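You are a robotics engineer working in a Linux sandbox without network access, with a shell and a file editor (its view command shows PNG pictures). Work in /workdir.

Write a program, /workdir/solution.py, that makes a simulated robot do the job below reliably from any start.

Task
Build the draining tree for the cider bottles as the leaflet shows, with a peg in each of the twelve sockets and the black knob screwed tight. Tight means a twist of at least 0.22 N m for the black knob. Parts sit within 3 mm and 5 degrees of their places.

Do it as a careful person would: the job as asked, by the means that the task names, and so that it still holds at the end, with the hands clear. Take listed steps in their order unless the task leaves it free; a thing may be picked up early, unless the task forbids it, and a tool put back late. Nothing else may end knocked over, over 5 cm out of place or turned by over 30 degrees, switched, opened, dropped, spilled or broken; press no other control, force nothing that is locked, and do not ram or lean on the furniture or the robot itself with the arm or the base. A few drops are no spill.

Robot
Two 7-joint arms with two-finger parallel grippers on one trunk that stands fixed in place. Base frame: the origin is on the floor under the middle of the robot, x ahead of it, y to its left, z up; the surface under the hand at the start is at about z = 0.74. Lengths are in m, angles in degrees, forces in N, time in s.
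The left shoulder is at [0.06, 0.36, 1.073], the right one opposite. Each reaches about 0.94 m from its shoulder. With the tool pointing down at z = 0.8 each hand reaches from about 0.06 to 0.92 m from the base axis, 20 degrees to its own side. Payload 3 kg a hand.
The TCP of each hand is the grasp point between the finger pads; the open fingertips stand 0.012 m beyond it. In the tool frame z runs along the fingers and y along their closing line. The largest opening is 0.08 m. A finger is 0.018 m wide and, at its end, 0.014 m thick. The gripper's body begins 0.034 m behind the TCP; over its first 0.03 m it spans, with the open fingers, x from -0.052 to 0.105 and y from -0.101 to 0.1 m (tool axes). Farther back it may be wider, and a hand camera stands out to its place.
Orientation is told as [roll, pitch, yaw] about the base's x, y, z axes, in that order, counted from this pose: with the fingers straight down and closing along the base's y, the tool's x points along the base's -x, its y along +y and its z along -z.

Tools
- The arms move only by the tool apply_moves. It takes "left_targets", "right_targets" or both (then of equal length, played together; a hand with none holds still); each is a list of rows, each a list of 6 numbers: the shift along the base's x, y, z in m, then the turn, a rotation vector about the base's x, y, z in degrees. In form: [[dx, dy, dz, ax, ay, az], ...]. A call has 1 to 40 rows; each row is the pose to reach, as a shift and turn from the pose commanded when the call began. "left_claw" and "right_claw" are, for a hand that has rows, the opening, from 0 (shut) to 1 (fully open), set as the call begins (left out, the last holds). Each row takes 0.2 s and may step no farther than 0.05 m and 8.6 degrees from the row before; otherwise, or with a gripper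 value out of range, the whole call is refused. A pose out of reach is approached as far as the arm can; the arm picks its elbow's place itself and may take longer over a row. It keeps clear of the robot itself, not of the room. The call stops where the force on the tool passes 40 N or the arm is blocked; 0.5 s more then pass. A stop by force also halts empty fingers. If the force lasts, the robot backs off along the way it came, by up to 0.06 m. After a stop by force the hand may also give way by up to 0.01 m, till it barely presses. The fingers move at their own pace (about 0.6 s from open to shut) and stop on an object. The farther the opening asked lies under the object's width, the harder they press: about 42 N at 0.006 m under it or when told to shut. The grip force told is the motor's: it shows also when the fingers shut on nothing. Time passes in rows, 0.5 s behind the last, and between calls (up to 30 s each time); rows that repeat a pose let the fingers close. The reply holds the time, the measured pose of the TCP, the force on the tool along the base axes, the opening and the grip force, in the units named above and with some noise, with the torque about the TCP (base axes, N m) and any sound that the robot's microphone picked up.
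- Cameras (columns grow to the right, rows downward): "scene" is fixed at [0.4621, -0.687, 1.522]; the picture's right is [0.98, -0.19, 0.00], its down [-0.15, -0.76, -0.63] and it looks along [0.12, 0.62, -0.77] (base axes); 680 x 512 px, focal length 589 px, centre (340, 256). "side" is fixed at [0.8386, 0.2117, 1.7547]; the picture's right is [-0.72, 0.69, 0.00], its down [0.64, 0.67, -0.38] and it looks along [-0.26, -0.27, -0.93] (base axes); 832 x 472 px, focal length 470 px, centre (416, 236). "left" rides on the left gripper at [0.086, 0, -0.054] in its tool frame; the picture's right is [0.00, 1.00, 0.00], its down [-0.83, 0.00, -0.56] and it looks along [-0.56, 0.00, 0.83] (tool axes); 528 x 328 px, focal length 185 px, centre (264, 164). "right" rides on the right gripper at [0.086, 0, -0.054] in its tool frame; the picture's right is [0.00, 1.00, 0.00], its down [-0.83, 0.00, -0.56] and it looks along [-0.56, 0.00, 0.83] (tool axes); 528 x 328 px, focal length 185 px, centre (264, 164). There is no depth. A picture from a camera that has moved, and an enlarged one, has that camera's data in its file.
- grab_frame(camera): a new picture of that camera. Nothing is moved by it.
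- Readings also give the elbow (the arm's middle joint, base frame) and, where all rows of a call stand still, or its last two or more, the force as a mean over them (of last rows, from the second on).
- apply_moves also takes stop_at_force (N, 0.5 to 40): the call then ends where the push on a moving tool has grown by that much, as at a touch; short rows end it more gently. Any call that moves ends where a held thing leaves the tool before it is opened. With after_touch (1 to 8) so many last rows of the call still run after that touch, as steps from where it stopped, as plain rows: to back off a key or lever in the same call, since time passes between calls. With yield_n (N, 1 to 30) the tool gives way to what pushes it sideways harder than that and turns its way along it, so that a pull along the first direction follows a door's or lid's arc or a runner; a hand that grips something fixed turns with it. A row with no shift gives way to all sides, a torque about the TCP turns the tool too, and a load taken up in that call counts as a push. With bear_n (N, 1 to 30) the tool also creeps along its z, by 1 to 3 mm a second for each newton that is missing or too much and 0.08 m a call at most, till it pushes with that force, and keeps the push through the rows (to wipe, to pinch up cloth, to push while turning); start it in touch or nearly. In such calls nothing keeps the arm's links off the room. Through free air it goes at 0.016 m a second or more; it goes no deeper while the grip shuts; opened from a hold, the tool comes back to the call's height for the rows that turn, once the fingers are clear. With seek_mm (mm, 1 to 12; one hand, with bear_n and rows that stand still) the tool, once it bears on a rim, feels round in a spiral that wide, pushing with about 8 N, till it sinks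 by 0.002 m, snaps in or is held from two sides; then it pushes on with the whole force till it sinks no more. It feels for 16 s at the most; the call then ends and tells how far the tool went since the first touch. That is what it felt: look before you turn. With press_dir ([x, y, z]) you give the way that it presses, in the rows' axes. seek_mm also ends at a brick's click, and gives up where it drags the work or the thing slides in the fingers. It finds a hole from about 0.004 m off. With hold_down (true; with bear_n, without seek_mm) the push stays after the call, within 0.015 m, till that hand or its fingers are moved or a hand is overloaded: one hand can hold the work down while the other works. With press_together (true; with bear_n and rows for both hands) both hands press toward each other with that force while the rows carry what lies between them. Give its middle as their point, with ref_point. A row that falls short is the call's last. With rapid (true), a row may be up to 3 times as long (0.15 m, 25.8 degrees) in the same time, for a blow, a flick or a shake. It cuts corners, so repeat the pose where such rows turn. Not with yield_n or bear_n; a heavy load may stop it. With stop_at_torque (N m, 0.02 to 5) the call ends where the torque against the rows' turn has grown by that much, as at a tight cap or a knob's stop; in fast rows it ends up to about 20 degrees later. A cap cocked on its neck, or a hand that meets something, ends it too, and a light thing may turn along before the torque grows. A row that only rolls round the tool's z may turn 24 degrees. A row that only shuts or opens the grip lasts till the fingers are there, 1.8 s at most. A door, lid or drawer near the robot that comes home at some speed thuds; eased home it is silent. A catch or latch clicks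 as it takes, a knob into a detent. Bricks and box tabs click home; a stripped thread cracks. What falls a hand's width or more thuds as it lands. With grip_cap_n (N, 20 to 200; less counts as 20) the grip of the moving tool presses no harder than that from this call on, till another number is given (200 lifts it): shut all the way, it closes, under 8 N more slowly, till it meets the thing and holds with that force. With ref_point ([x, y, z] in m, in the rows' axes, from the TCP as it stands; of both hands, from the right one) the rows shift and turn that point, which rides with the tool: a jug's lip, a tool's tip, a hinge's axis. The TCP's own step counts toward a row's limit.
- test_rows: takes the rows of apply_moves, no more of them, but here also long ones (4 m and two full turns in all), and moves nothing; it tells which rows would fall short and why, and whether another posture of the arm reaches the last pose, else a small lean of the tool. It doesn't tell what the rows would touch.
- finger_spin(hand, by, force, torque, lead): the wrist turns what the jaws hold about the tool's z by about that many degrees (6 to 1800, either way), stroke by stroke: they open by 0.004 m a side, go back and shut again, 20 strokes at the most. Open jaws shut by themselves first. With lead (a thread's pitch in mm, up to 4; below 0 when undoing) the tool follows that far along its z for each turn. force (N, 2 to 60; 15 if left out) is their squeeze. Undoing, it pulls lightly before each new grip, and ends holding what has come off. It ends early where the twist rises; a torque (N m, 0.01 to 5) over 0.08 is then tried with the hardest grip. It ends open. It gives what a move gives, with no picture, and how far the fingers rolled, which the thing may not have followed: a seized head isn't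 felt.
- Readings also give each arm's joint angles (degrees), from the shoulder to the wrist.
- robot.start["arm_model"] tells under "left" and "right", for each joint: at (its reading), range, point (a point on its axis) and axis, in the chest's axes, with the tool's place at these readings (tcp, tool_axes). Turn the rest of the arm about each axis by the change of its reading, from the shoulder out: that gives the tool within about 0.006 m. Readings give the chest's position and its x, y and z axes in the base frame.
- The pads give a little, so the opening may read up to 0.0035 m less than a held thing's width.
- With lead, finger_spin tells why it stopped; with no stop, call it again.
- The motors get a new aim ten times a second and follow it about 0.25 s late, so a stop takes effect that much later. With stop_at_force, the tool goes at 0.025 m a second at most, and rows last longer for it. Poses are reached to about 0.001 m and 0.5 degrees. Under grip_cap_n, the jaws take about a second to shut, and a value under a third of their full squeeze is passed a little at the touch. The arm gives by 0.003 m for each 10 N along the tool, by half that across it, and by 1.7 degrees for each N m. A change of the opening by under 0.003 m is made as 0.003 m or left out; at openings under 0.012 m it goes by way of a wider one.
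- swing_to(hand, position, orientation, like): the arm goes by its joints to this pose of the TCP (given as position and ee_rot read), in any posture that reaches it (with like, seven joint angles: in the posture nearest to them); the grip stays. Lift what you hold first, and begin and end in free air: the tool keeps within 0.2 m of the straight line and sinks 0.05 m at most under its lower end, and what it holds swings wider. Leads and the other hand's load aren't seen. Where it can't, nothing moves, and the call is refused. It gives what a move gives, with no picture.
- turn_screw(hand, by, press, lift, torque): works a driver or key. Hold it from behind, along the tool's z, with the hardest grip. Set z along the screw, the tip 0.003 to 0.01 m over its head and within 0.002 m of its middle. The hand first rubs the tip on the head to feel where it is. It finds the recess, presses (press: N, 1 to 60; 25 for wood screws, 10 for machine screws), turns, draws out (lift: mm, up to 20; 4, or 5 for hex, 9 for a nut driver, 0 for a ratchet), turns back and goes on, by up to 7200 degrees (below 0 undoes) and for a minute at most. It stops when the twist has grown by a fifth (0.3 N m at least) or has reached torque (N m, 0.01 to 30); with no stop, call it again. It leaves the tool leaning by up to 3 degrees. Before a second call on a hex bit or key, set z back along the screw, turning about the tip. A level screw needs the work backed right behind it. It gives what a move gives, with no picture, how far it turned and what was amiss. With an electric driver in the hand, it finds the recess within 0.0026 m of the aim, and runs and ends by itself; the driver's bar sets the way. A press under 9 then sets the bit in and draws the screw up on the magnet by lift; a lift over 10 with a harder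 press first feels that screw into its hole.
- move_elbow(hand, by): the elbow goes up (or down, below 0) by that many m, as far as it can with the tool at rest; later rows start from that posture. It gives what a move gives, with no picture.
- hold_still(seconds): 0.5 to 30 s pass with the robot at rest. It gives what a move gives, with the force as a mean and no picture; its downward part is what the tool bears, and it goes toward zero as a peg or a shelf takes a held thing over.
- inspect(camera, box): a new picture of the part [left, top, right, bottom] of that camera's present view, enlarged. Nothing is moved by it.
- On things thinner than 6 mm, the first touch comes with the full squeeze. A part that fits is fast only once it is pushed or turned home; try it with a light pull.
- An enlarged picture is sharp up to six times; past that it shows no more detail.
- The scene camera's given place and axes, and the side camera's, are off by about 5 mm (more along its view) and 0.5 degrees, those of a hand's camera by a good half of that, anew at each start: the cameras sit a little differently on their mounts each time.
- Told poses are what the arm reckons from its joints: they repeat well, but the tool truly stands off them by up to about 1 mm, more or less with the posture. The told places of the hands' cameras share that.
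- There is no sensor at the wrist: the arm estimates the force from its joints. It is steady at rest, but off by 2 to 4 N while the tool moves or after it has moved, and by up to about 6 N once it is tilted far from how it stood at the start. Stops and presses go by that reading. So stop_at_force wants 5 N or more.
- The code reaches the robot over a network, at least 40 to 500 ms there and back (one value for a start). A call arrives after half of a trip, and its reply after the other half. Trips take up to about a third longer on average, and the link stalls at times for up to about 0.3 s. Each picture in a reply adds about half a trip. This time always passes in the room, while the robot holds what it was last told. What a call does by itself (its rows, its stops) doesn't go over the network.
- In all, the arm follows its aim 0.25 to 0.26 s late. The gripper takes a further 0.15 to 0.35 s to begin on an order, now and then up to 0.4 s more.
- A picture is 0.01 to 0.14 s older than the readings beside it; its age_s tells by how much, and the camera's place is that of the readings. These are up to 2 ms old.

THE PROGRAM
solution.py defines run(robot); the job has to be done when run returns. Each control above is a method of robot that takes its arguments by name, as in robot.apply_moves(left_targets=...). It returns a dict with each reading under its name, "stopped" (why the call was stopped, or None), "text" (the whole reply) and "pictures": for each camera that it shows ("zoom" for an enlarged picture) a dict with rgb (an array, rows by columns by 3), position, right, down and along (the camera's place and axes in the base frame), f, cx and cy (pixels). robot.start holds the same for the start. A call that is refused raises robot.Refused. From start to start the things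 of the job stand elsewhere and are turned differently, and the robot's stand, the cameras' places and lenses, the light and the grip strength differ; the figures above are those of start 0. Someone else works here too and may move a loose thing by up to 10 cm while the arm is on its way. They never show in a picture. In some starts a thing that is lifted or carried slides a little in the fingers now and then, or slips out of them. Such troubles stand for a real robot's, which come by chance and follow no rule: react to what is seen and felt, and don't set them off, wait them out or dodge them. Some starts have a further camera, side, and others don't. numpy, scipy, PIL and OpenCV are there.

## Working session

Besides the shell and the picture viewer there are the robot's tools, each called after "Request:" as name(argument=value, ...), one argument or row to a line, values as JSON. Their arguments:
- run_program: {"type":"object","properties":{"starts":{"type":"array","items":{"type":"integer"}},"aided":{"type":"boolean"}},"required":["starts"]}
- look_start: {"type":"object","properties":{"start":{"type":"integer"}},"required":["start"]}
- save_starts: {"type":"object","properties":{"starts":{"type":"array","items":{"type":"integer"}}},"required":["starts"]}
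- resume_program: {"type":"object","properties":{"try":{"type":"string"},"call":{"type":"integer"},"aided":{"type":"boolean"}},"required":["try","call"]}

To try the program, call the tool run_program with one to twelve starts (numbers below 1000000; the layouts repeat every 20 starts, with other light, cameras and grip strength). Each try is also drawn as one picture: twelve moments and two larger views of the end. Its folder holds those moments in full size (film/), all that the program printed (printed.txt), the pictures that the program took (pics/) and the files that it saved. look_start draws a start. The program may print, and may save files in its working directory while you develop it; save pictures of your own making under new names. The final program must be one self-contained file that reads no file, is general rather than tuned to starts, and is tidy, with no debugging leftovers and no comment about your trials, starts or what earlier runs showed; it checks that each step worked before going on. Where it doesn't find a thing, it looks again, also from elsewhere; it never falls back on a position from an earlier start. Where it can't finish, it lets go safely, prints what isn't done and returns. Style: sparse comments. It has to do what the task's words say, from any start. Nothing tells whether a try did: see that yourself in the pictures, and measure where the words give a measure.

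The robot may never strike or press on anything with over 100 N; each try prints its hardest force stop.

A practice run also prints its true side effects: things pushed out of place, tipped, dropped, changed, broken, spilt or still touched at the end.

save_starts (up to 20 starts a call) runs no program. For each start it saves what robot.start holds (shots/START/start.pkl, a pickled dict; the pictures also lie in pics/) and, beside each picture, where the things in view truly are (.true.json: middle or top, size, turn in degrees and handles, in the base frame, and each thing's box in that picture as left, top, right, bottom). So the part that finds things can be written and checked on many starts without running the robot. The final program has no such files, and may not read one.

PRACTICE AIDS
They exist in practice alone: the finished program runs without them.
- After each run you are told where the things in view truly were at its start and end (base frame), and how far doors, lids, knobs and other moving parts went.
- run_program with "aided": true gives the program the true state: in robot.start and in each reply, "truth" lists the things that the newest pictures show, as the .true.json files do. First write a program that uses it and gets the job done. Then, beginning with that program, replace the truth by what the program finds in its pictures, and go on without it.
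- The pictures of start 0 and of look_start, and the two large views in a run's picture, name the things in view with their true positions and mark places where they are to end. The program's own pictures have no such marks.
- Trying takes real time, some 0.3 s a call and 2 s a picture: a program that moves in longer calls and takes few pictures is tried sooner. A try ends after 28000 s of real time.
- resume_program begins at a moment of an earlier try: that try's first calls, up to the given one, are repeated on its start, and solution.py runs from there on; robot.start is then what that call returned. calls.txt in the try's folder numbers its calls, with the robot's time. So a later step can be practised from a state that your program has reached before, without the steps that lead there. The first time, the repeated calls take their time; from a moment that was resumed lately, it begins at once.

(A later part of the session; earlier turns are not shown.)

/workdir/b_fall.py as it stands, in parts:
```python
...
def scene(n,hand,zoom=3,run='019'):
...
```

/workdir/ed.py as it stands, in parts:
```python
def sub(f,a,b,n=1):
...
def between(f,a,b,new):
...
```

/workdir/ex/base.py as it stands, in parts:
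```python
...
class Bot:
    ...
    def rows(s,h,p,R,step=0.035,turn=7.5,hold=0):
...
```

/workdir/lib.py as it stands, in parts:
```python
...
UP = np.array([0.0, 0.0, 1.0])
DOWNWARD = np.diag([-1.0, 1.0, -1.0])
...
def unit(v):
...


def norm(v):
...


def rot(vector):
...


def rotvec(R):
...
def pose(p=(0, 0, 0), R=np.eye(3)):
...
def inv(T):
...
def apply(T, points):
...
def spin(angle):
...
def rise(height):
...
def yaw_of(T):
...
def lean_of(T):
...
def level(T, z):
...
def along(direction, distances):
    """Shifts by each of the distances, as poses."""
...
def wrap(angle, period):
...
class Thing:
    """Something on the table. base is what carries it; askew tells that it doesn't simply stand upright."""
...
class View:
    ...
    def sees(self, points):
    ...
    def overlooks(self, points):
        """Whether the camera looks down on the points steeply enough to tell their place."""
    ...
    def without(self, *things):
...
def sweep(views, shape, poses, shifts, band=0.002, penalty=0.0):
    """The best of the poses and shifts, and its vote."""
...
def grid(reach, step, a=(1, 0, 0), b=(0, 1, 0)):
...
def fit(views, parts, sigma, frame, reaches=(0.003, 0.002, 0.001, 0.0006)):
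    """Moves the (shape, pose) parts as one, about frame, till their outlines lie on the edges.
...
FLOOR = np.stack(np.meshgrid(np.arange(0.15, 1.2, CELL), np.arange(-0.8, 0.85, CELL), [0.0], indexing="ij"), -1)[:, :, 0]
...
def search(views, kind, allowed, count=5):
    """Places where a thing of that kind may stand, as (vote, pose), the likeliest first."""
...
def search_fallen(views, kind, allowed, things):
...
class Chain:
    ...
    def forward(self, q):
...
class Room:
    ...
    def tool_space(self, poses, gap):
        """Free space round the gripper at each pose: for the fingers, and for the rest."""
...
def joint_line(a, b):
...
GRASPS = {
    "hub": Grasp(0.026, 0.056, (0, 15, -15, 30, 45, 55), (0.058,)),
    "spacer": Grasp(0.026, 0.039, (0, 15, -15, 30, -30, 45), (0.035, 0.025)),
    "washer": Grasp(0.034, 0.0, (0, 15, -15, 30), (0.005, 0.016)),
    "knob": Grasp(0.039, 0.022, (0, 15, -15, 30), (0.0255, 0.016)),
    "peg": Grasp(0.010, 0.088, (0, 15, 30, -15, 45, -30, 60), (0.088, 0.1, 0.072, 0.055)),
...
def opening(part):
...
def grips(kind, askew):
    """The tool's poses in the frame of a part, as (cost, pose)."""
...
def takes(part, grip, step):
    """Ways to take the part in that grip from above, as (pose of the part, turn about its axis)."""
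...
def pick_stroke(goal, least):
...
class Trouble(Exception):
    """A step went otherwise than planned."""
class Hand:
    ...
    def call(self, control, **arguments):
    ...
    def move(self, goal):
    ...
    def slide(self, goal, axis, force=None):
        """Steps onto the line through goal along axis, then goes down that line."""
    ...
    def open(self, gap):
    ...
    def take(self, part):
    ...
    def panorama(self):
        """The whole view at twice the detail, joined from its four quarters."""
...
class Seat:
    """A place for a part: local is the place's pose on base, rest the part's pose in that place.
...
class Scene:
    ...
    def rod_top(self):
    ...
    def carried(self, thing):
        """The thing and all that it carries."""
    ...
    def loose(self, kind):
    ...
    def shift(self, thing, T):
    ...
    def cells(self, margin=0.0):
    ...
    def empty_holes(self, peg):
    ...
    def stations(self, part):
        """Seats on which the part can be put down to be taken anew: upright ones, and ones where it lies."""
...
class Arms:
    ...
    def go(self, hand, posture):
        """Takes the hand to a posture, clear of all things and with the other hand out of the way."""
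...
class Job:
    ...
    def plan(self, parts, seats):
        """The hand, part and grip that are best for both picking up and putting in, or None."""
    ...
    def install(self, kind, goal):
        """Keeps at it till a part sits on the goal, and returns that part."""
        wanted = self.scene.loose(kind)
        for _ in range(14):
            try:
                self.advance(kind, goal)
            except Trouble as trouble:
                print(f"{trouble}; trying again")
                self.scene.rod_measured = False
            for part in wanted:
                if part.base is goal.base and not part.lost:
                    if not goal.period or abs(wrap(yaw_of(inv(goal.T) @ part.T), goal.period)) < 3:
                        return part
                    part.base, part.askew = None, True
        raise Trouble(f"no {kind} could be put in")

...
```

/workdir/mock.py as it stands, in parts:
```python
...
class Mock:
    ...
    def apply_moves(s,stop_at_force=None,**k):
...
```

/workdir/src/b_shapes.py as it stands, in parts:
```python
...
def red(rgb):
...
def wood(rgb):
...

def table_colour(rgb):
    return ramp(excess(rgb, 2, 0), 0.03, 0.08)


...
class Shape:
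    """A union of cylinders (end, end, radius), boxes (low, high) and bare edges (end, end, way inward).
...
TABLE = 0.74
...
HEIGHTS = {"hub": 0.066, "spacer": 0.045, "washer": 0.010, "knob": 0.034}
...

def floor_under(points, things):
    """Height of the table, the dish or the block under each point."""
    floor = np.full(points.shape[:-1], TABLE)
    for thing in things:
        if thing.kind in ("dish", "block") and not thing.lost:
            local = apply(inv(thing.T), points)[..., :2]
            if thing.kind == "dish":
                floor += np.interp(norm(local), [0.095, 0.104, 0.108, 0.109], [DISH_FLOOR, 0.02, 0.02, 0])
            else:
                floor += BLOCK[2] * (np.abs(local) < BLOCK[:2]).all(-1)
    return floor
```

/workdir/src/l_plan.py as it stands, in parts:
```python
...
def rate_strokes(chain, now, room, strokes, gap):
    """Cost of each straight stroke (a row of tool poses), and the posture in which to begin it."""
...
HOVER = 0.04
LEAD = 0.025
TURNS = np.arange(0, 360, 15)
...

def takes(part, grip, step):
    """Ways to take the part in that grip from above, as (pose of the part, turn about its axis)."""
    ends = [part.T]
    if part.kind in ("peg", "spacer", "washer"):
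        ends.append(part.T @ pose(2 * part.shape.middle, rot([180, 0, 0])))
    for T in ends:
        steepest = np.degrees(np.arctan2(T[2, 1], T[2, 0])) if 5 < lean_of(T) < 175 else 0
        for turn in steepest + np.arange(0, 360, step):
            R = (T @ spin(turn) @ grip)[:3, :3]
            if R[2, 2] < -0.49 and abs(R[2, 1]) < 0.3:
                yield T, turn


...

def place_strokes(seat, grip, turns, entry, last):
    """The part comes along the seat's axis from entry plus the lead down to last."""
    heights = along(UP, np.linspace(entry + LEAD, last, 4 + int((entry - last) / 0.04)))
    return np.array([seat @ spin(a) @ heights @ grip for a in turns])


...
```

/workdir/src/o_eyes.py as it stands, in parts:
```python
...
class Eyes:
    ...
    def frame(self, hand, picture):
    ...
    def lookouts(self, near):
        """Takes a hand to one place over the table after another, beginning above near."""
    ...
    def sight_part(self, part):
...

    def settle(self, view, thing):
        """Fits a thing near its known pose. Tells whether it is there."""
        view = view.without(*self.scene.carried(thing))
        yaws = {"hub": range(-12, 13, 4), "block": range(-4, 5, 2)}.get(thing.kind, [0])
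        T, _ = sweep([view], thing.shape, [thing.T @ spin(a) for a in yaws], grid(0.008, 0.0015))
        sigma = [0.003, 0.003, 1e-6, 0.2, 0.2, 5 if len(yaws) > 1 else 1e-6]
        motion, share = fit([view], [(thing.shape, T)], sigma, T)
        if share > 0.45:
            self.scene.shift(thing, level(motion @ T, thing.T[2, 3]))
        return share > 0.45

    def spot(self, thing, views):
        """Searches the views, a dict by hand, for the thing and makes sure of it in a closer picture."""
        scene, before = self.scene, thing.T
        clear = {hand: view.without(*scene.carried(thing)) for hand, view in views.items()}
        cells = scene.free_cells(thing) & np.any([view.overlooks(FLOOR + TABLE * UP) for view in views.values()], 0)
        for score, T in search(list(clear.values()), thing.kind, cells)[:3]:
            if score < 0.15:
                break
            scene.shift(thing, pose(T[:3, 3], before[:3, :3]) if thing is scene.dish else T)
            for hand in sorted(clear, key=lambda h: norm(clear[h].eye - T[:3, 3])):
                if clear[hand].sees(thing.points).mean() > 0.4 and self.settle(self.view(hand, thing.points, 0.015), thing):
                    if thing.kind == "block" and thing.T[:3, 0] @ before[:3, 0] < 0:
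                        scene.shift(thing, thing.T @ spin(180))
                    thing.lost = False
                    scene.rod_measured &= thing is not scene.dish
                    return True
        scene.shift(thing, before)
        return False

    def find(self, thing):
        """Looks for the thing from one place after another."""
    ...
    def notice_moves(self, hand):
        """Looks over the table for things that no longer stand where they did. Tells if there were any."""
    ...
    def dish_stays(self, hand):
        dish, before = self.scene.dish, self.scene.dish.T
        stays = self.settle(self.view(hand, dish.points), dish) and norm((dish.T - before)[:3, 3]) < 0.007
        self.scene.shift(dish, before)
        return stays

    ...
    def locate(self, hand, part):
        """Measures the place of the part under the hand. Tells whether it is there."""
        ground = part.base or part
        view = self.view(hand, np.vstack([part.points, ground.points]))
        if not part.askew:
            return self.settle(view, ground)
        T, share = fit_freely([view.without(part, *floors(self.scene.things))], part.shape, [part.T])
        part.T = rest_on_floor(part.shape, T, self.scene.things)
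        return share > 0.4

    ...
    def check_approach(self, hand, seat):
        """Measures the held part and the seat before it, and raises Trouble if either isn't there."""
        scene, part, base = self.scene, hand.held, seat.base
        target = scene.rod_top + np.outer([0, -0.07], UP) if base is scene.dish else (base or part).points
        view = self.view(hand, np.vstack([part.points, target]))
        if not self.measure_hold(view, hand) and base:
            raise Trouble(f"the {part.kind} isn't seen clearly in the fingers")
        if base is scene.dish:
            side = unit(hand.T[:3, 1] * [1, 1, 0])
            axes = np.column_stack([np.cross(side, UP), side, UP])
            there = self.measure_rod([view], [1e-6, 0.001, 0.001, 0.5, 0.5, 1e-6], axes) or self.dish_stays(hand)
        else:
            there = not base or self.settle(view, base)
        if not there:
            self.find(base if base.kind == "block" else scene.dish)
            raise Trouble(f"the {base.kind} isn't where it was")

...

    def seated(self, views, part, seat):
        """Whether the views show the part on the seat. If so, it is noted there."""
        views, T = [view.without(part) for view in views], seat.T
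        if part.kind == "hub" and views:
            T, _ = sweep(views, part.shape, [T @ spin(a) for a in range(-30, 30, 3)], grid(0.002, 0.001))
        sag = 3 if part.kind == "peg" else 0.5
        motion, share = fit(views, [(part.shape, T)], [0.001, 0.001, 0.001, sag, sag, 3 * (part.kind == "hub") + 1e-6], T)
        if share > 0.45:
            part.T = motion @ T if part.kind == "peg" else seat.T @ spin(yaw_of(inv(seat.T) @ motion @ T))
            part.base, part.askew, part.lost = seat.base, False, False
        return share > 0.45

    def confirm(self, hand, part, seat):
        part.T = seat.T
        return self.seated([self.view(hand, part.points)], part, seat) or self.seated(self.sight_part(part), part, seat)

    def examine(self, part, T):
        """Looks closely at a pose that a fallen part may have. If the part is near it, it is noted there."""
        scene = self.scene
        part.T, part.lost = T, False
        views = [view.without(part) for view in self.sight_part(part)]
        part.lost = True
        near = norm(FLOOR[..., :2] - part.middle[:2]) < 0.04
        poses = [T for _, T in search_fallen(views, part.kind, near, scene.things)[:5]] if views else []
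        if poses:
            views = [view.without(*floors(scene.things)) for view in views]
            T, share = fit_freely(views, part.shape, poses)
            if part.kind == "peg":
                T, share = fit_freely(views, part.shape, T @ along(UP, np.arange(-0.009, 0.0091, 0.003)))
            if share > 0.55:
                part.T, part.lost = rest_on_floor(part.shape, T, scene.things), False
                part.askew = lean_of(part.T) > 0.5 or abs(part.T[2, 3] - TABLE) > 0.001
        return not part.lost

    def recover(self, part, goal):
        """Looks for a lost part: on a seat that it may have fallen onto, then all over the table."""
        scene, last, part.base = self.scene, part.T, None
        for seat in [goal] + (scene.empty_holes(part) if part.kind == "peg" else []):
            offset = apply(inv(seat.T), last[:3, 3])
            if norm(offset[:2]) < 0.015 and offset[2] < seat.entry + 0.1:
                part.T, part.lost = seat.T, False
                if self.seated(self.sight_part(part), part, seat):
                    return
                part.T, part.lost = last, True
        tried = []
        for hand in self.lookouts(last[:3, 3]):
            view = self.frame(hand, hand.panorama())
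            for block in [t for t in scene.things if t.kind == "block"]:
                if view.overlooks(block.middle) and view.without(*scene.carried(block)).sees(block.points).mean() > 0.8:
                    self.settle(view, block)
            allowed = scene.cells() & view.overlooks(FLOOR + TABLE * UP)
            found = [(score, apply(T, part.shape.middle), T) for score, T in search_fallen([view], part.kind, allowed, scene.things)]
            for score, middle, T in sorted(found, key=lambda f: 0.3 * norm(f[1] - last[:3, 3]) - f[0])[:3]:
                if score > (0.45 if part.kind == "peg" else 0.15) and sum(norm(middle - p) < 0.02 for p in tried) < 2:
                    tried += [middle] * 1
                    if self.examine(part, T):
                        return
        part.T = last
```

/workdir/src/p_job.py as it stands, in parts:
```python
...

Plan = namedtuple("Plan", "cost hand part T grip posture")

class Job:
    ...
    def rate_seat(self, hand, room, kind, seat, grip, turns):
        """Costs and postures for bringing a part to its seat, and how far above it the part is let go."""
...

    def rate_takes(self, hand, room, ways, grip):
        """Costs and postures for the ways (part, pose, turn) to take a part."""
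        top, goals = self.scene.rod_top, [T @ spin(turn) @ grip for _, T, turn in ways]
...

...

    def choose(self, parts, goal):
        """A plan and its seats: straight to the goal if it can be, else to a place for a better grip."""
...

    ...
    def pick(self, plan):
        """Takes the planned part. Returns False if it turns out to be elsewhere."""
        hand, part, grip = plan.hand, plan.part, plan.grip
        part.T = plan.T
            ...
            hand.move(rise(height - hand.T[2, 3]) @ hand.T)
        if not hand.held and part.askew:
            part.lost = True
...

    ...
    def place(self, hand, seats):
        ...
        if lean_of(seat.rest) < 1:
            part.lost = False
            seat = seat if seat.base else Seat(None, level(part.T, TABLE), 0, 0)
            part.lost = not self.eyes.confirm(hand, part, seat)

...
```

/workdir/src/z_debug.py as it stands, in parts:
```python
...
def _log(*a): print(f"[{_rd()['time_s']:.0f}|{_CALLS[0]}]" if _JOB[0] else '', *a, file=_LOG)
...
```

View /workdir/v/a.jpg

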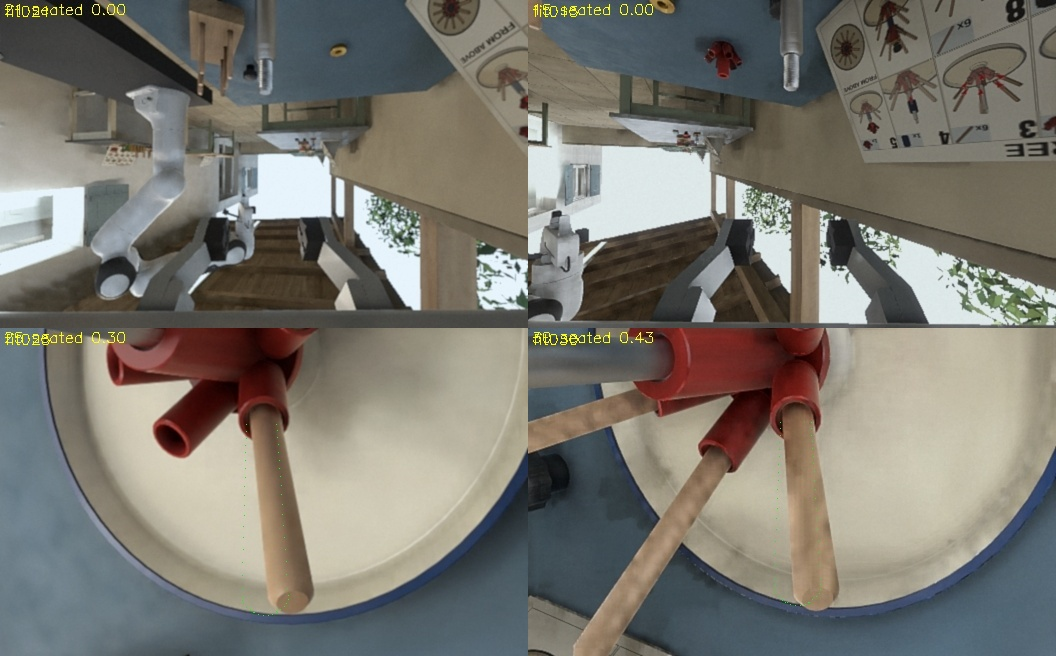

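```bash
cd /workdir; grep -h -B6 'left the tool' runs/018_start37/log.txt runs/018_start43/log.txt | cut -c1-190; grep -n -B7 -A1 'left the tool' runs/020_start43/calls.txt | cut -c1-260 | head -20; cat > feas.py <<'E'
import sys,pickle,numpy as np, lib as L
from lib import *
class R:
    Refused=Exception
    def __init__(s,n): s.start=pickle.load(open(f'/workdir/shots/{n}/start.pkl','rb'))
def load(f,n=None):
    d=pickle.load(open(f,'rb')); import re
    n=int(re.search(r'start(\d+)',f).group(1))%20 if n is None else n
    job=Job(R(n)); S=job.scene; S.bounds=d['bounds']
    for k,T,b,a,l in d['all']:
        t=Thing(k,T); t.askew,t.lost=a,l; S.all.append(t)
    for t,x in zip(S.all,d['all']): t.base=S.all[x[2]] if x[2] is not None else None
    S.dish=next(t for t in S.all if t.kind=='dish'); S.rod=next(t for t in S.all if t.kind=='rod')
    for h,q in zip(job.hands,d['q']): setq(h,q)
    b,*r=d['seat']; return job,S.all[d['part']],Seat(S.all[b],*r)
def setq(h,q):
    T=h.chain.forward(q[None])[0][0]; h.reading[h.name+'_joint angles']=q; h.reading[h.name+'_position']=T[:3,3]
    h.reading[h.name+'_ee_rot']=Rotation.from_matrix(T[:3,:3]@DOWNWARD).as_euler('xyz',degrees=True)
def show(p): return 'NONE' if p is None else f"{p.hand.name} cost {p.cost:.1f} tilt {180-lean_of(p.grip):.0f} lean {180-lean_of(p.T@p.grip):.0f} h {p.grip[2,3]*1000:.0f}"
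E
ls shots | tr '\n' ' '; cat > t10.py <<'E'
from feas import *
job,part,goal=load('runs/020_start43/plan52.pkl')
sp=[t for t in job.scene.all if t.kind=='spacer'][0]; sp.T=pose([0.718,0.31,0.74])
print(part.T.round(3))
print('spacer',show(job.plan([sp],[Seat(job.scene.dish,rise(0.096),0.136,0.018)])))
for rm in (0,1):
    if rm: job.scene.all.remove(sp)
    u,l=job.scene.stations(part)
    print([show(job.plan([part],s)) for s in ([goal],u,l)])
room=job.arms.room(job.hands[0])
for base,grip in grips('hub',True):
    for T,turn in takes(part,grip,15):
        if turn%180==list(takes(part,grip,180)or[(0,0)])[0][1]%180 if list(takes(part,grip,180)) else 0:
            G=T@spin(turn)@grip; print(round(180-lean_of(grip)),round(180-lean_of(G)),np.array(room.tool_space(pick_stroke(G,0),opening(part))).min(1).round(4))
E
export OMP_NUM_THREADS=1 OPENBLAS_NUM_THREADS=1; python3 t10.py
```

```text
[263|161]   fit#36 measure_rod rod share 0.89 d[-0.   0.2 -0.7] r[-0.2 -0.1 -0. ] at[620.4  53.7 739.3]
[263|161] bring last 66 q[36. 28.  0. 84.  0. 67. 96.] gap 0.0254 cpu 0.6
[270|164] feed left -0.3 F[2.2, -3.2, -0.2] cpu 0.0
[273|166] plan hub right cost 1.88 lean 0 at[ 643.1 -312.   740. ] q[  5.  21.  -0. 120.   0.  40.  88.] cpu 1.4
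[279|171]   fit#37 settle hub share 0.86 d[ 0.9 -0.  -0. ] r[-0.   0.1 -0.1] at[ 643.9 -311.7  740. ]
[283|173]   grip gap 0.0248
[284|174]   right apply_moves stopped in row 4 (right hand): the held thing left the tool; the commanded   p[ 643.1 -312.3  874.1] gap 0.0
--
[122|86]   left apply_moves stopped in row 3 (left hand): the force on the tool changed by as much as w  p[626.3 176.8 861.2] gap 0.0092
[124|88]   left apply_moves stopped in row 3 (left hand): the force on the tool changed by as much as w  p[624.8 177.4 861.6] gap 0.0092
[124|88] feed left 12.0 F[2.3, -1.1, -2.1] cpu 0.1
[126|90] plan peg left cost 0.31 lean 0 at[ 417.3 -111.5  744. ] q[ 49.  22.   4. 118.  -2.  40.  79.] cpu 0.9
[133|96]   fit#18 settle block share 0.78 d[ 0.5 -0.3  0. ] r[-0.1 -0.1 -0.1] at[398.2 -97.3 740. ]
[137|98]   grip gap 0.0092
[140|100]   left swing_to stopped (left hand): the held thing left the tool; the commanded pose is no ['heard: thud'] p[598.  -12.9 886.7] gap 0.0
0 1 10 11 12 13 14 15 16 17 18 19 2 3 4 5 6 7 8 9 [[-0.621  0.056  0.782  0.645]
 [ 0.342  0.917  0.205  0.315]
 [-0.706  0.395 -0.588  0.79 ]
 [ 0.     0.     0.     1.   ]]
spacer left cost 5.3 tilt 15 lean 15 h 39
['NONE', 'NONE', 'NONE']
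['NONE', 'NONE', 'NONE']
75 51 [-0.0069 -0.008 ]
75 51 [-0.0069 -0.027 ]
90 36 [-0.0069 -0.008 ]
90 36 [-0.0069 -0.008 ]
120 6 [-0.0061 -0.0083]
120 6 [-0.0061 -0.0083]
135 9 [-0.0061 -0.0083]
135 9 [-0.0061 -0.0083]
```

```bash
cd /workdir; cp -r src src_v2; cat > e1.py <<'E'
from ed import *
sub('src/b_shapes.py','''def table_colour(rgb):''','''def red_or_wood(rgb):
    return np.maximum(red(rgb), wood(rgb))


def table_colour(rgb):''')
sub('src/b_shapes.py','''def floor_under(points, things):''','''def with_pegs(hub, pegs):
    """One shape for a hub and the pegs in it."""
    cylinders = [(*apply(inv(hub.T) @ peg.T, [a, b]), r) for peg in pegs for a, b, r in peg.shape.cylinders]
    return Shape(red_or_wood, hub.shape.cylinders + cylinders, alike=0.6) if pegs else hub.shape


def floor_under(points, things):''')
between('src/o_eyes.py','    def settle(self, view, thing):','    def spot(self','''    def settle(self, views, thing):
        """Fits a thing near its known pose. Tells whether it is there."""
        whole = self.scene.carried(thing)
        views = [view.without(*whole) for view in views]
        shape = with_pegs(thing, whole[1:]) if thing.kind == "hub" else thing.shape
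        yaws = {"hub": range(-12, 13, 2), "block": range(-4, 5, 2)}.get(thing.kind, [0])
        T, _ = sweep(views, shape, [thing.T @ spin(a) for a in yaws], grid(0.008, 0.0015))
        motion, share = fit(views, [(shape, T)], [0.003, 0.003, 1e-6, 0.2, 0.2, 5 if len(yaws) > 1 else 1e-6], T)
        if share > 0.45:
            self.scene.shift(thing, level(motion @ T, thing.T[2, 3]))
        return share > 0.45

''')
sub('src/o_eyes.py','''                if clear[hand].sees(thing.points).mean() > 0.4 and self.settle(self.view(hand, thing.points, 0.015), thing):''',
'''                shown = clear[hand].sees(thing.points).mean() > 0.4
                if shown and self.settle([self.view(hand, thing.points, 0.015)], thing):''')
sub('src/o_eyes.py','self.settle(self.view(hand, dish.points), dish)','self.settle([self.view(hand, dish.points)], dish)')
sub('src/o_eyes.py','return self.settle(view, ground)','return self.settle([view], ground)')
sub('src/o_eyes.py','self.settle(view, base)','self.settle([view], base)')
between('src/o_eyes.py','    def seated(self, views, part, seat):','    def examine(self','''    def seated(self, views, part, seat):
        """Whether the views show the part on the seat. If so, it is noted there."""
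        part.T, part.base = seat.T, seat.base
        if not views:
            return False
        for hub in [t for t in self.scene.stack if t.kind == "hub"][-1:]:
            if seat.base is hub or part.kind in ("spacer", "hub") and seat.base is self.scene.dish:
                self.settle(views, hub)
        views, T = [view.without(part) for view in views], seat.T
        if part.kind == "hub":
            T, _ = sweep(views, part.shape, [T @ spin(a) for a in range(-30, 30, 3)], grid(0.002, 0.001))
        sag = 3 if part.kind == "peg" else 0.5
        motion, share = fit(views, [(part.shape, T)], [0.001, 0.001, 0.001, sag, sag, 3 * (part.kind == "hub") + 1e-6], T)
        if share > 0.45:
            part.askew = False
            part.T = seat.T @ spin(yaw_of(inv(seat.T) @ motion @ T))
        return share > 0.45

    def confirm(self, part, seat, hand=None):
        """Looks whether the part is on the seat: from where the hand is, then from nearby. If not, it is lost."""
        part.T, part.lost = seat.T, False
        there = hand and self.seated([self.view(hand, part.points, 0.02)], part, seat)
        if not (there or self.seated(self.sight_part(part), part, seat)):
            part.base, part.lost = None, True
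        return not part.lost

''')
between('src/o_eyes.py','    def recover(self, part, goal):',None,'''    def hunt(self, part, near):
        """Searches the table for a fallen part, beginning near that point. Tells whether it was found."""
        scene, tried = self.scene, []
        least = 0.45 if part.kind == "peg" else 0.15
        for hand in self.lookouts(near):
            view = self.frame(hand, hand.panorama())
            for block in [t for t in scene.things if t.kind == "block" and view.overlooks(t.middle)]:
                if view.without(*scene.carried(block)).sees(block.points).mean() > 0.8:
                    self.settle([view], block)
            found = search_fallen([view], part.kind, scene.cells() & view.overlooks(FLOOR + TABLE * UP), scene.things)
            found = [(score, apply(T, part.shape.middle), T) for score, T in found if score > least]
            for _, middle, T in sorted(found, key=lambda f: 0.3 * norm(f[1] - near) - f[0])[:3]:
                if sum(norm(middle - p) < 0.02 for p in tried) < 2:
                    tried.append(middle)
                    if self.examine(part, T):
                        return True
        return False

    def recover(self, part, goal):
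        """Looks for a lost part, first on the seats that it may have fallen onto, and at what it may have hit."""
        scene, last, part.base = self.scene, part.T, None
        for seat in [goal] + (scene.empty_holes(part) if part.kind == "peg" else []):
            offset = apply(inv(seat.T), last[:3, 3])
            if norm(offset[:2]) < 0.015 and offset[2] < seat.entry + 0.1 and self.confirm(part, seat):
                return
        if not self.hunt(part, last[:3, 3]):
            part.T = last
            return
        for thing in [t for t in scene.things if t.kind in HEIGHTS and not (t is part or t.base or t.askew)]:
            if cKDTree(part.points).query(thing.points)[0].min() < 0.04:
                self.find(thing)
''')
sub('src/p_job.py','''            part.lost = False
            seat = seat if seat.base else Seat(None, level(part.T, TABLE), 0, 0)
            part.lost = not self.eyes.confirm(hand, part, seat)''','''            self.eyes.confirm(part, seat if seat.base else Seat(None, level(part.T, TABLE), 0, 0), hand)''')
between('src/l_plan.py','def takes(part, grip, step):','def place_strokes(','''Take = namedtuple("Take", "part T turn stroke")


def takes(part, grip, step, rod_top):
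    """Ways to take the part in that grip: its pose (either way up, if it is all one), a turn about it and the way in."""
    ends = [part.T]
    if part.kind in ("peg", "spacer", "washer"):
        ends.append(part.T @ pose(2 * part.shape.middle, rot([180, 0, 0])))
    on_rod = norm((part.middle - rod_top)[:2]) < 0.01
    for T in ends:
        leaning = 5 < lean_of(T) < 175
        for turn in leaning * np.degrees(np.arctan2(T[2, 1], T[2, 0])) + np.arange(0, 360, step):
            goal = T @ spin(turn) @ grip
            if goal[2, 2] > -0.49 or abs(goal[2, 1]) > 0.3:
                continue
            top = max(TABLE + 0.15 - goal[2, 3], HOVER + 0.01, on_rod * (rod_top[2] + LEAD - T[2, 3]))
            for axis in [UP, -goal[:3, 2]] if leaning and lean_of(goal) < 170 else [UP]:
                yield Take(part, T, turn, along(axis, [top, (top + HOVER) / 2, HOVER, HOVER / 2, 0]) @ goal)


''')
between('src/p_job.py','    def rate_takes(self','    def choose(self','''    def rate_takes(self, hand, room, ways):
        """Costs and postures for the ways to take a part."""
        strokes = np.array([way.stroke for way in ways])
        cost, postures = rate_strokes(hand.chain, hand.q, room, strokes, opening(ways[0].part))
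        for k, (part, _, _, stroke) in enumerate(ways):
            slant = 1 - unit((stroke[0] - stroke[-1])[:3, 3])[2]
            cost[k] += 0.5 * part.tries + slant + part.askew * 5 * (1 + stroke[0, 2, 2] + abs(stroke[0, 2, 1]))
            cost[k] -= 0.1 * sum(t.base is part.base for t in self.scene.loose(part.kind))
        return cost, postures

    def plan(self, parts, seats):
        """The hand, part and grip that are best for both picking up and putting in, or None."""
        kind, best = parts[0].kind, Plan(np.inf, *[None] * 6)
        rooms = {hand: self.arms.room(hand) for hand in self.hands}
        for base, grip in grips(kind, parts[0].askew):
            ways = [way for part in parts for way in takes(part, grip, 15 if len(parts) < 3 else 30, self.scene.rod_top)]
            for hand in self.hands:
                cost = base + 0.3 * hand.parked
                if not ways or not seats or cost > best.cost:
                    continue
                place = np.min([self.rate_seat(hand, rooms[hand], kind, seat, grip, TURNS)[0] for seat in seats], 0)
                if cost + place.min() >= best.cost:
                    continue
                pick, postures = self.rate_takes(hand, rooms[hand], ways)
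                period = seats[0].period or 15
                cost += pick + [place[np.abs(wrap(TURNS - way.turn, period)) < 7.6].min() for way in ways]
                k = cost.argmin()
                if cost[k] < best.cost:
                    part, T, turn, stroke = ways[k]
                    turned = (T, spin(turn) @ grip) if kind == "hub" else (T @ spin(turn), grip)
                    best = Plan(cost[k], hand, part, *turned, unit((stroke[0] - stroke[-1])[:3, 3]), postures[k])
        return best if best.hand else None

''')
sub('src/p_job.py','"cost hand part T grip posture"','"cost hand part T grip axis posture"')
between('src/p_job.py','        hand, part, grip = plan.hand','        if not hand.held and part.askew:','''        hand, part, grip, axis = plan.hand, plan.part, plan.grip, plan.axis
        part.T = plan.T
        part.tries += 1
        self.arms.go(hand, plan.posture)
        hand.open(opening(part))
        if self.eyes.notice_moves(hand):
            return False
        start = hand.T
        try:
            hand.move(pose(HOVER * axis) @ part.T @ grip)
            if self.eyes.locate(hand, part):
                goal = part.T @ grip
                hand.slide(pose(-0.003 * part.askew * axis) @ goal, axis, 10)
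                if (hand.T - goal)[:3, 3] @ axis > 0.003:
                    part.lost = part.askew
                    raise Trouble(f"the fingers met something on their way to the {part.kind}")
                hand.take(part)
        finally:
            hand.move(pose((start - hand.T)[:3, 3] @ axis * axis) @ hand.T)
''')
E
cat ed.py; python3 e1.py && ./mk.sh && export OMP_NUM_THREADS=1 OPENBLAS_NUM_THREADS=1 && head -9 t10.py > t11.py && python3 t11.py; tail -5 src/o_eyes.py
```

```text
def sub(f,a,b,n=1):
    f='/workdir/'+f; s=open(f).read(); assert s.count(a)>=1,(f,a); open(f,'w').write(s.replace(a,b) if n==0 else s.replace(a,b,n))
def between(f,a,b,new):
    f='/workdir/'+f; s=open(f).read(); i=s.index(a); j=s.index(b,i) if b else len(s); open(f,'w').write(s[:i]+new+s[j:])
[[-0.621  0.056  0.782  0.645]
 [ 0.342  0.917  0.205  0.315]
 [-0.706  0.395 -0.588  0.79 ]
 [ 0.     0.     0.     1.   ]]
spacer left cost 5.3 tilt 15 lean 15 h 39
['NONE', 'NONE', 'NONE']
['NONE', 'NONE', 'NONE']
            part.T = last
            return
        for thing in [t for t in scene.things if t.kind in HEIGHTS and not (t is part or t.base or t.askew)]:
            if cKDTree(part.points).query(thing.points)[0].min() < 0.04:
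                self.find(thing)
```

```bash
cd /workdir; cat > t11.py <<'E'
from feas import *
job,part,goal=load('runs/020_start43/plan52.pkl')
sp=[t for t in job.scene.all if t.kind=='spacer'][0]; job.scene.all.remove(sp)
u,l=job.scene.stations(part)
for hand in job.hands[:1]:
  room=job.arms.room(hand)
  for base,grip in grips('hub',True):
    W=list(takes(part,grip,15,job.scene.rod_top))
    if not W: continue
    c,_=job.rate_takes(hand,room,W)
    print(round(180-lean_of(grip)),grip[:3,3].round(4),'pick',c.min().round(1),'place',[np.min([job.rate_seat(hand,room,'hub',s,grip,TURNS)[0] for s in S]).round(1) for S in ([goal],u,l)])
    for w in W[:2]: print('    ',round(180-lean_of(w.stroke[0])),(np.array(room.tool_space(w.stroke,opening(part)))*1000).round(1).tolist())
E
export OMP_NUM_THREADS=1 OPENBLAS_NUM_THREADS=1; python3 t11.py
```

```text
75 [-0.0029  0.      0.058 ] pick inf place [np.float64(inf), np.float64(inf), np.float64(0.2)]
     53 [[30.0, 21.4, -7.7, -0.4, -3.1], [-5.1, -8.0, -8.0, -8.0, -8.0]]
     53 [[30.0, 23.0, 6.3, 3.5, -3.1], [5.3, -8.0, -8.0, -8.0, -8.0]]
75 [0.0029 0.     0.058 ] pick inf place [np.float64(0.4), np.float64(0.5), np.float64(0.1)]
     51 [[30.0, 26.1, -6.9, 0.2, 3.2], [-8.0, -8.0, -8.0, -8.0, -27.0]]
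     51 [[5.5, -4.9, -8.0, -0.9, 3.2], [-8.4, -8.0, -8.0, -14.5, -27.0]]
90 [-0.001  0.     0.058] pick inf place [np.float64(inf), np.float64(inf), np.float64(0.2)]
     39 [[30.0, 20.5, -7.7, 0.0, -5.1], [26.4, 4.2, -8.0, -8.0, -8.0]]
     39 [[30.0, 25.2, 11.7, 7.3, -5.1], [-6.7, -8.0, -8.0, -8.0, -8.0]]
90 [0.001 0.    0.058] pick inf place [np.float64(0.4), np.float64(1.4), np.float64(0.2)]
     36 [[30.0, 25.0, -6.9, 0.1, 1.2], [20.5, -1.8, -8.0, -8.0, -8.0]]
     36 [[-0.5, 0.4, 5.6, 6.8, 1.2], [-8.0, -8.0, -8.0, -8.0, -8.0]]
120 [-0.0039  0.      0.058 ] pick inf place [np.float64(inf), np.float64(inf), np.float64(0.2)]
     14 [[30.0, 24.4, -7.7, -3.4, -1.7], [30.0, 30.0, 25.9, 6.5, -8.3]]
     14 [[30.0, 27.6, -0.2, -1.6, -1.7], [30.0, 30.0, 24.0, 7.1, -8.3]]
120 [0.0039 0.     0.058 ] pick inf place [np.float64(13.6), np.float64(inf), np.float64(0.3)]
     6 [[30.0, 29.1, -6.1, -3.2, -3.7], [30.0, 30.0, 27.3, 9.8, -8.3]]
     14 [[30.0, 24.0, -6.9, -2.6, -1.4], [19.3, 4.6, 0.5, 0.1, -8.3]]
135 [-0.0038  0.      0.058 ] pick inf place [np.float64(inf), np.float64(inf), np.float64(0.2)]
     14 [[30.0, 22.9, -7.7, -3.8, -8.3], [30.0, 30.0, 19.8, 1.5, -8.3]]
     14 [[30.0, 25.1, -8.3, -7.8, -8.3], [30.0, 30.0, 18.7, 2.0, -8.3]]
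135 [0.0038 0.     0.058 ] pick inf place [np.float64(15.7), np.float64(inf), np.float64(0.3)]
     9 [[30.0, 27.3, -5.5, -6.1, -5.8], [30.0, 30.0, 20.9, 3.6, -8.3]]
     14 [[30.0, 22.7, -6.9, -4.1, -8.3], [30.0, 22.2, 1.2, -3.7, -8.3]]
```

```bash
cd /workdir; cat > src/z_drop.txt <<'E'


# ---- injected drops (practice only)
_DROP = dict(armed=None, count=0, carry=None, rng=None)
_P = dict(hub=0.4, spacer=0.5, washer=0.4, knob=0.6, peg=0.2)
_swing = Hand.swing
def _dswing(self, goal):
    D = _DROP
    if D['rng'] is None: D['rng'] = np.random.default_rng(int(abs(self.robot.start['left_position'][0] * 1e4) + self.lens['rgb'].sum()) + _SEED)
    part, rng = self.held, D['rng']
    if part and not hasattr(part, 'rolled'):
        part.rolled = 1; D['armed'] = part if rng.random() < _P[part.kind] and D['count'] < _MAX else None
    line = joint_line(self.q, goal); P = self.chain.forward(line)[0]
    if part and D['armed'] is part and (norm((P[-1] - P[0])[:3, 3]) > 0.12 or rng.random() < 0.4):
        D['armed'] = None; D['count'] += 1
        k = int(rng.uniform(0, 0.9) * len(line))
        if k > 1: _swing(self, line[k])
        rest = self.chain.forward(np.linspace(line[k], goal, 200))[0]; T = self.T; rows = []; last = T
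        for Q in rest:
            if norm((Q - last)[:3, 3]) > 0.04 or norm(rotvec(Q[:3, :3] @ last[:3, :3].T)) > 7 or Q is rest[-1]:
                rows.append([*(Q[:3, 3] - T[:3, 3]).tolist(), *rotvec(Q[:3, :3] @ T[:3, :3].T).tolist()]); last = Q
        self.robot.apply_moves(**{self.name + '_targets': rows[:4] or [[0] * 6], self.name + '_claw': (GRASPS[part.kind].width + 0.03) / 0.08})
        _log(f"DROP {part.kind} at {T[:3, 3] * 1000} lean {lean_of(T @ self.hold):.0f}")
        self.call('apply_moves', **{self.name + '_targets': [[0] * 6], self.name + '_claw': 0.001})
    return _swing(self, goal)
Hand.swing = _dswing
E
cat > mk.sh <<'E'
#!/bin/bash
# mk.sh [final | drop SEED MAX 'dict of chances']
cd /workdir; cat src/[a-y]_*.py > lib.py; cp lib.py solution.py
if [ "$1" != final ]; then cat src/z_debug.py >> solution.py; fi
if [ "$1" = drop ]; then cat src/z_drop.txt >> solution.py; echo "_SEED, _MAX = $2, $3; _P.update($4)" >> solution.py; fi
python3 -m py_compile solution.py
E
cat > e2.py <<'E'
from ed import *
sub('src/p_job.py','''        wanted = self.scene.loose(kind)
        for _ in range(14):
''','''        wanted = self.scene.loose(kind)
        for _ in range(14):
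            if min(part.tries for part in wanted) >= 12:
                break
''')
E
python3 e2.py; ./mk.sh && export OMP_NUM_THREADS=1 OPENBLAS_NUM_THREADS=1 && python3 mock.py 2 && ./mk.sh drop 1 5 && tail -1 solution.py
```

```text
2  hub spacer hub washer knob pegs [6, 6] stagger 0.1 t=504 [504|349] real 91 cpu 92
_SEED, _MAX = 1, 5; _P.update()
```

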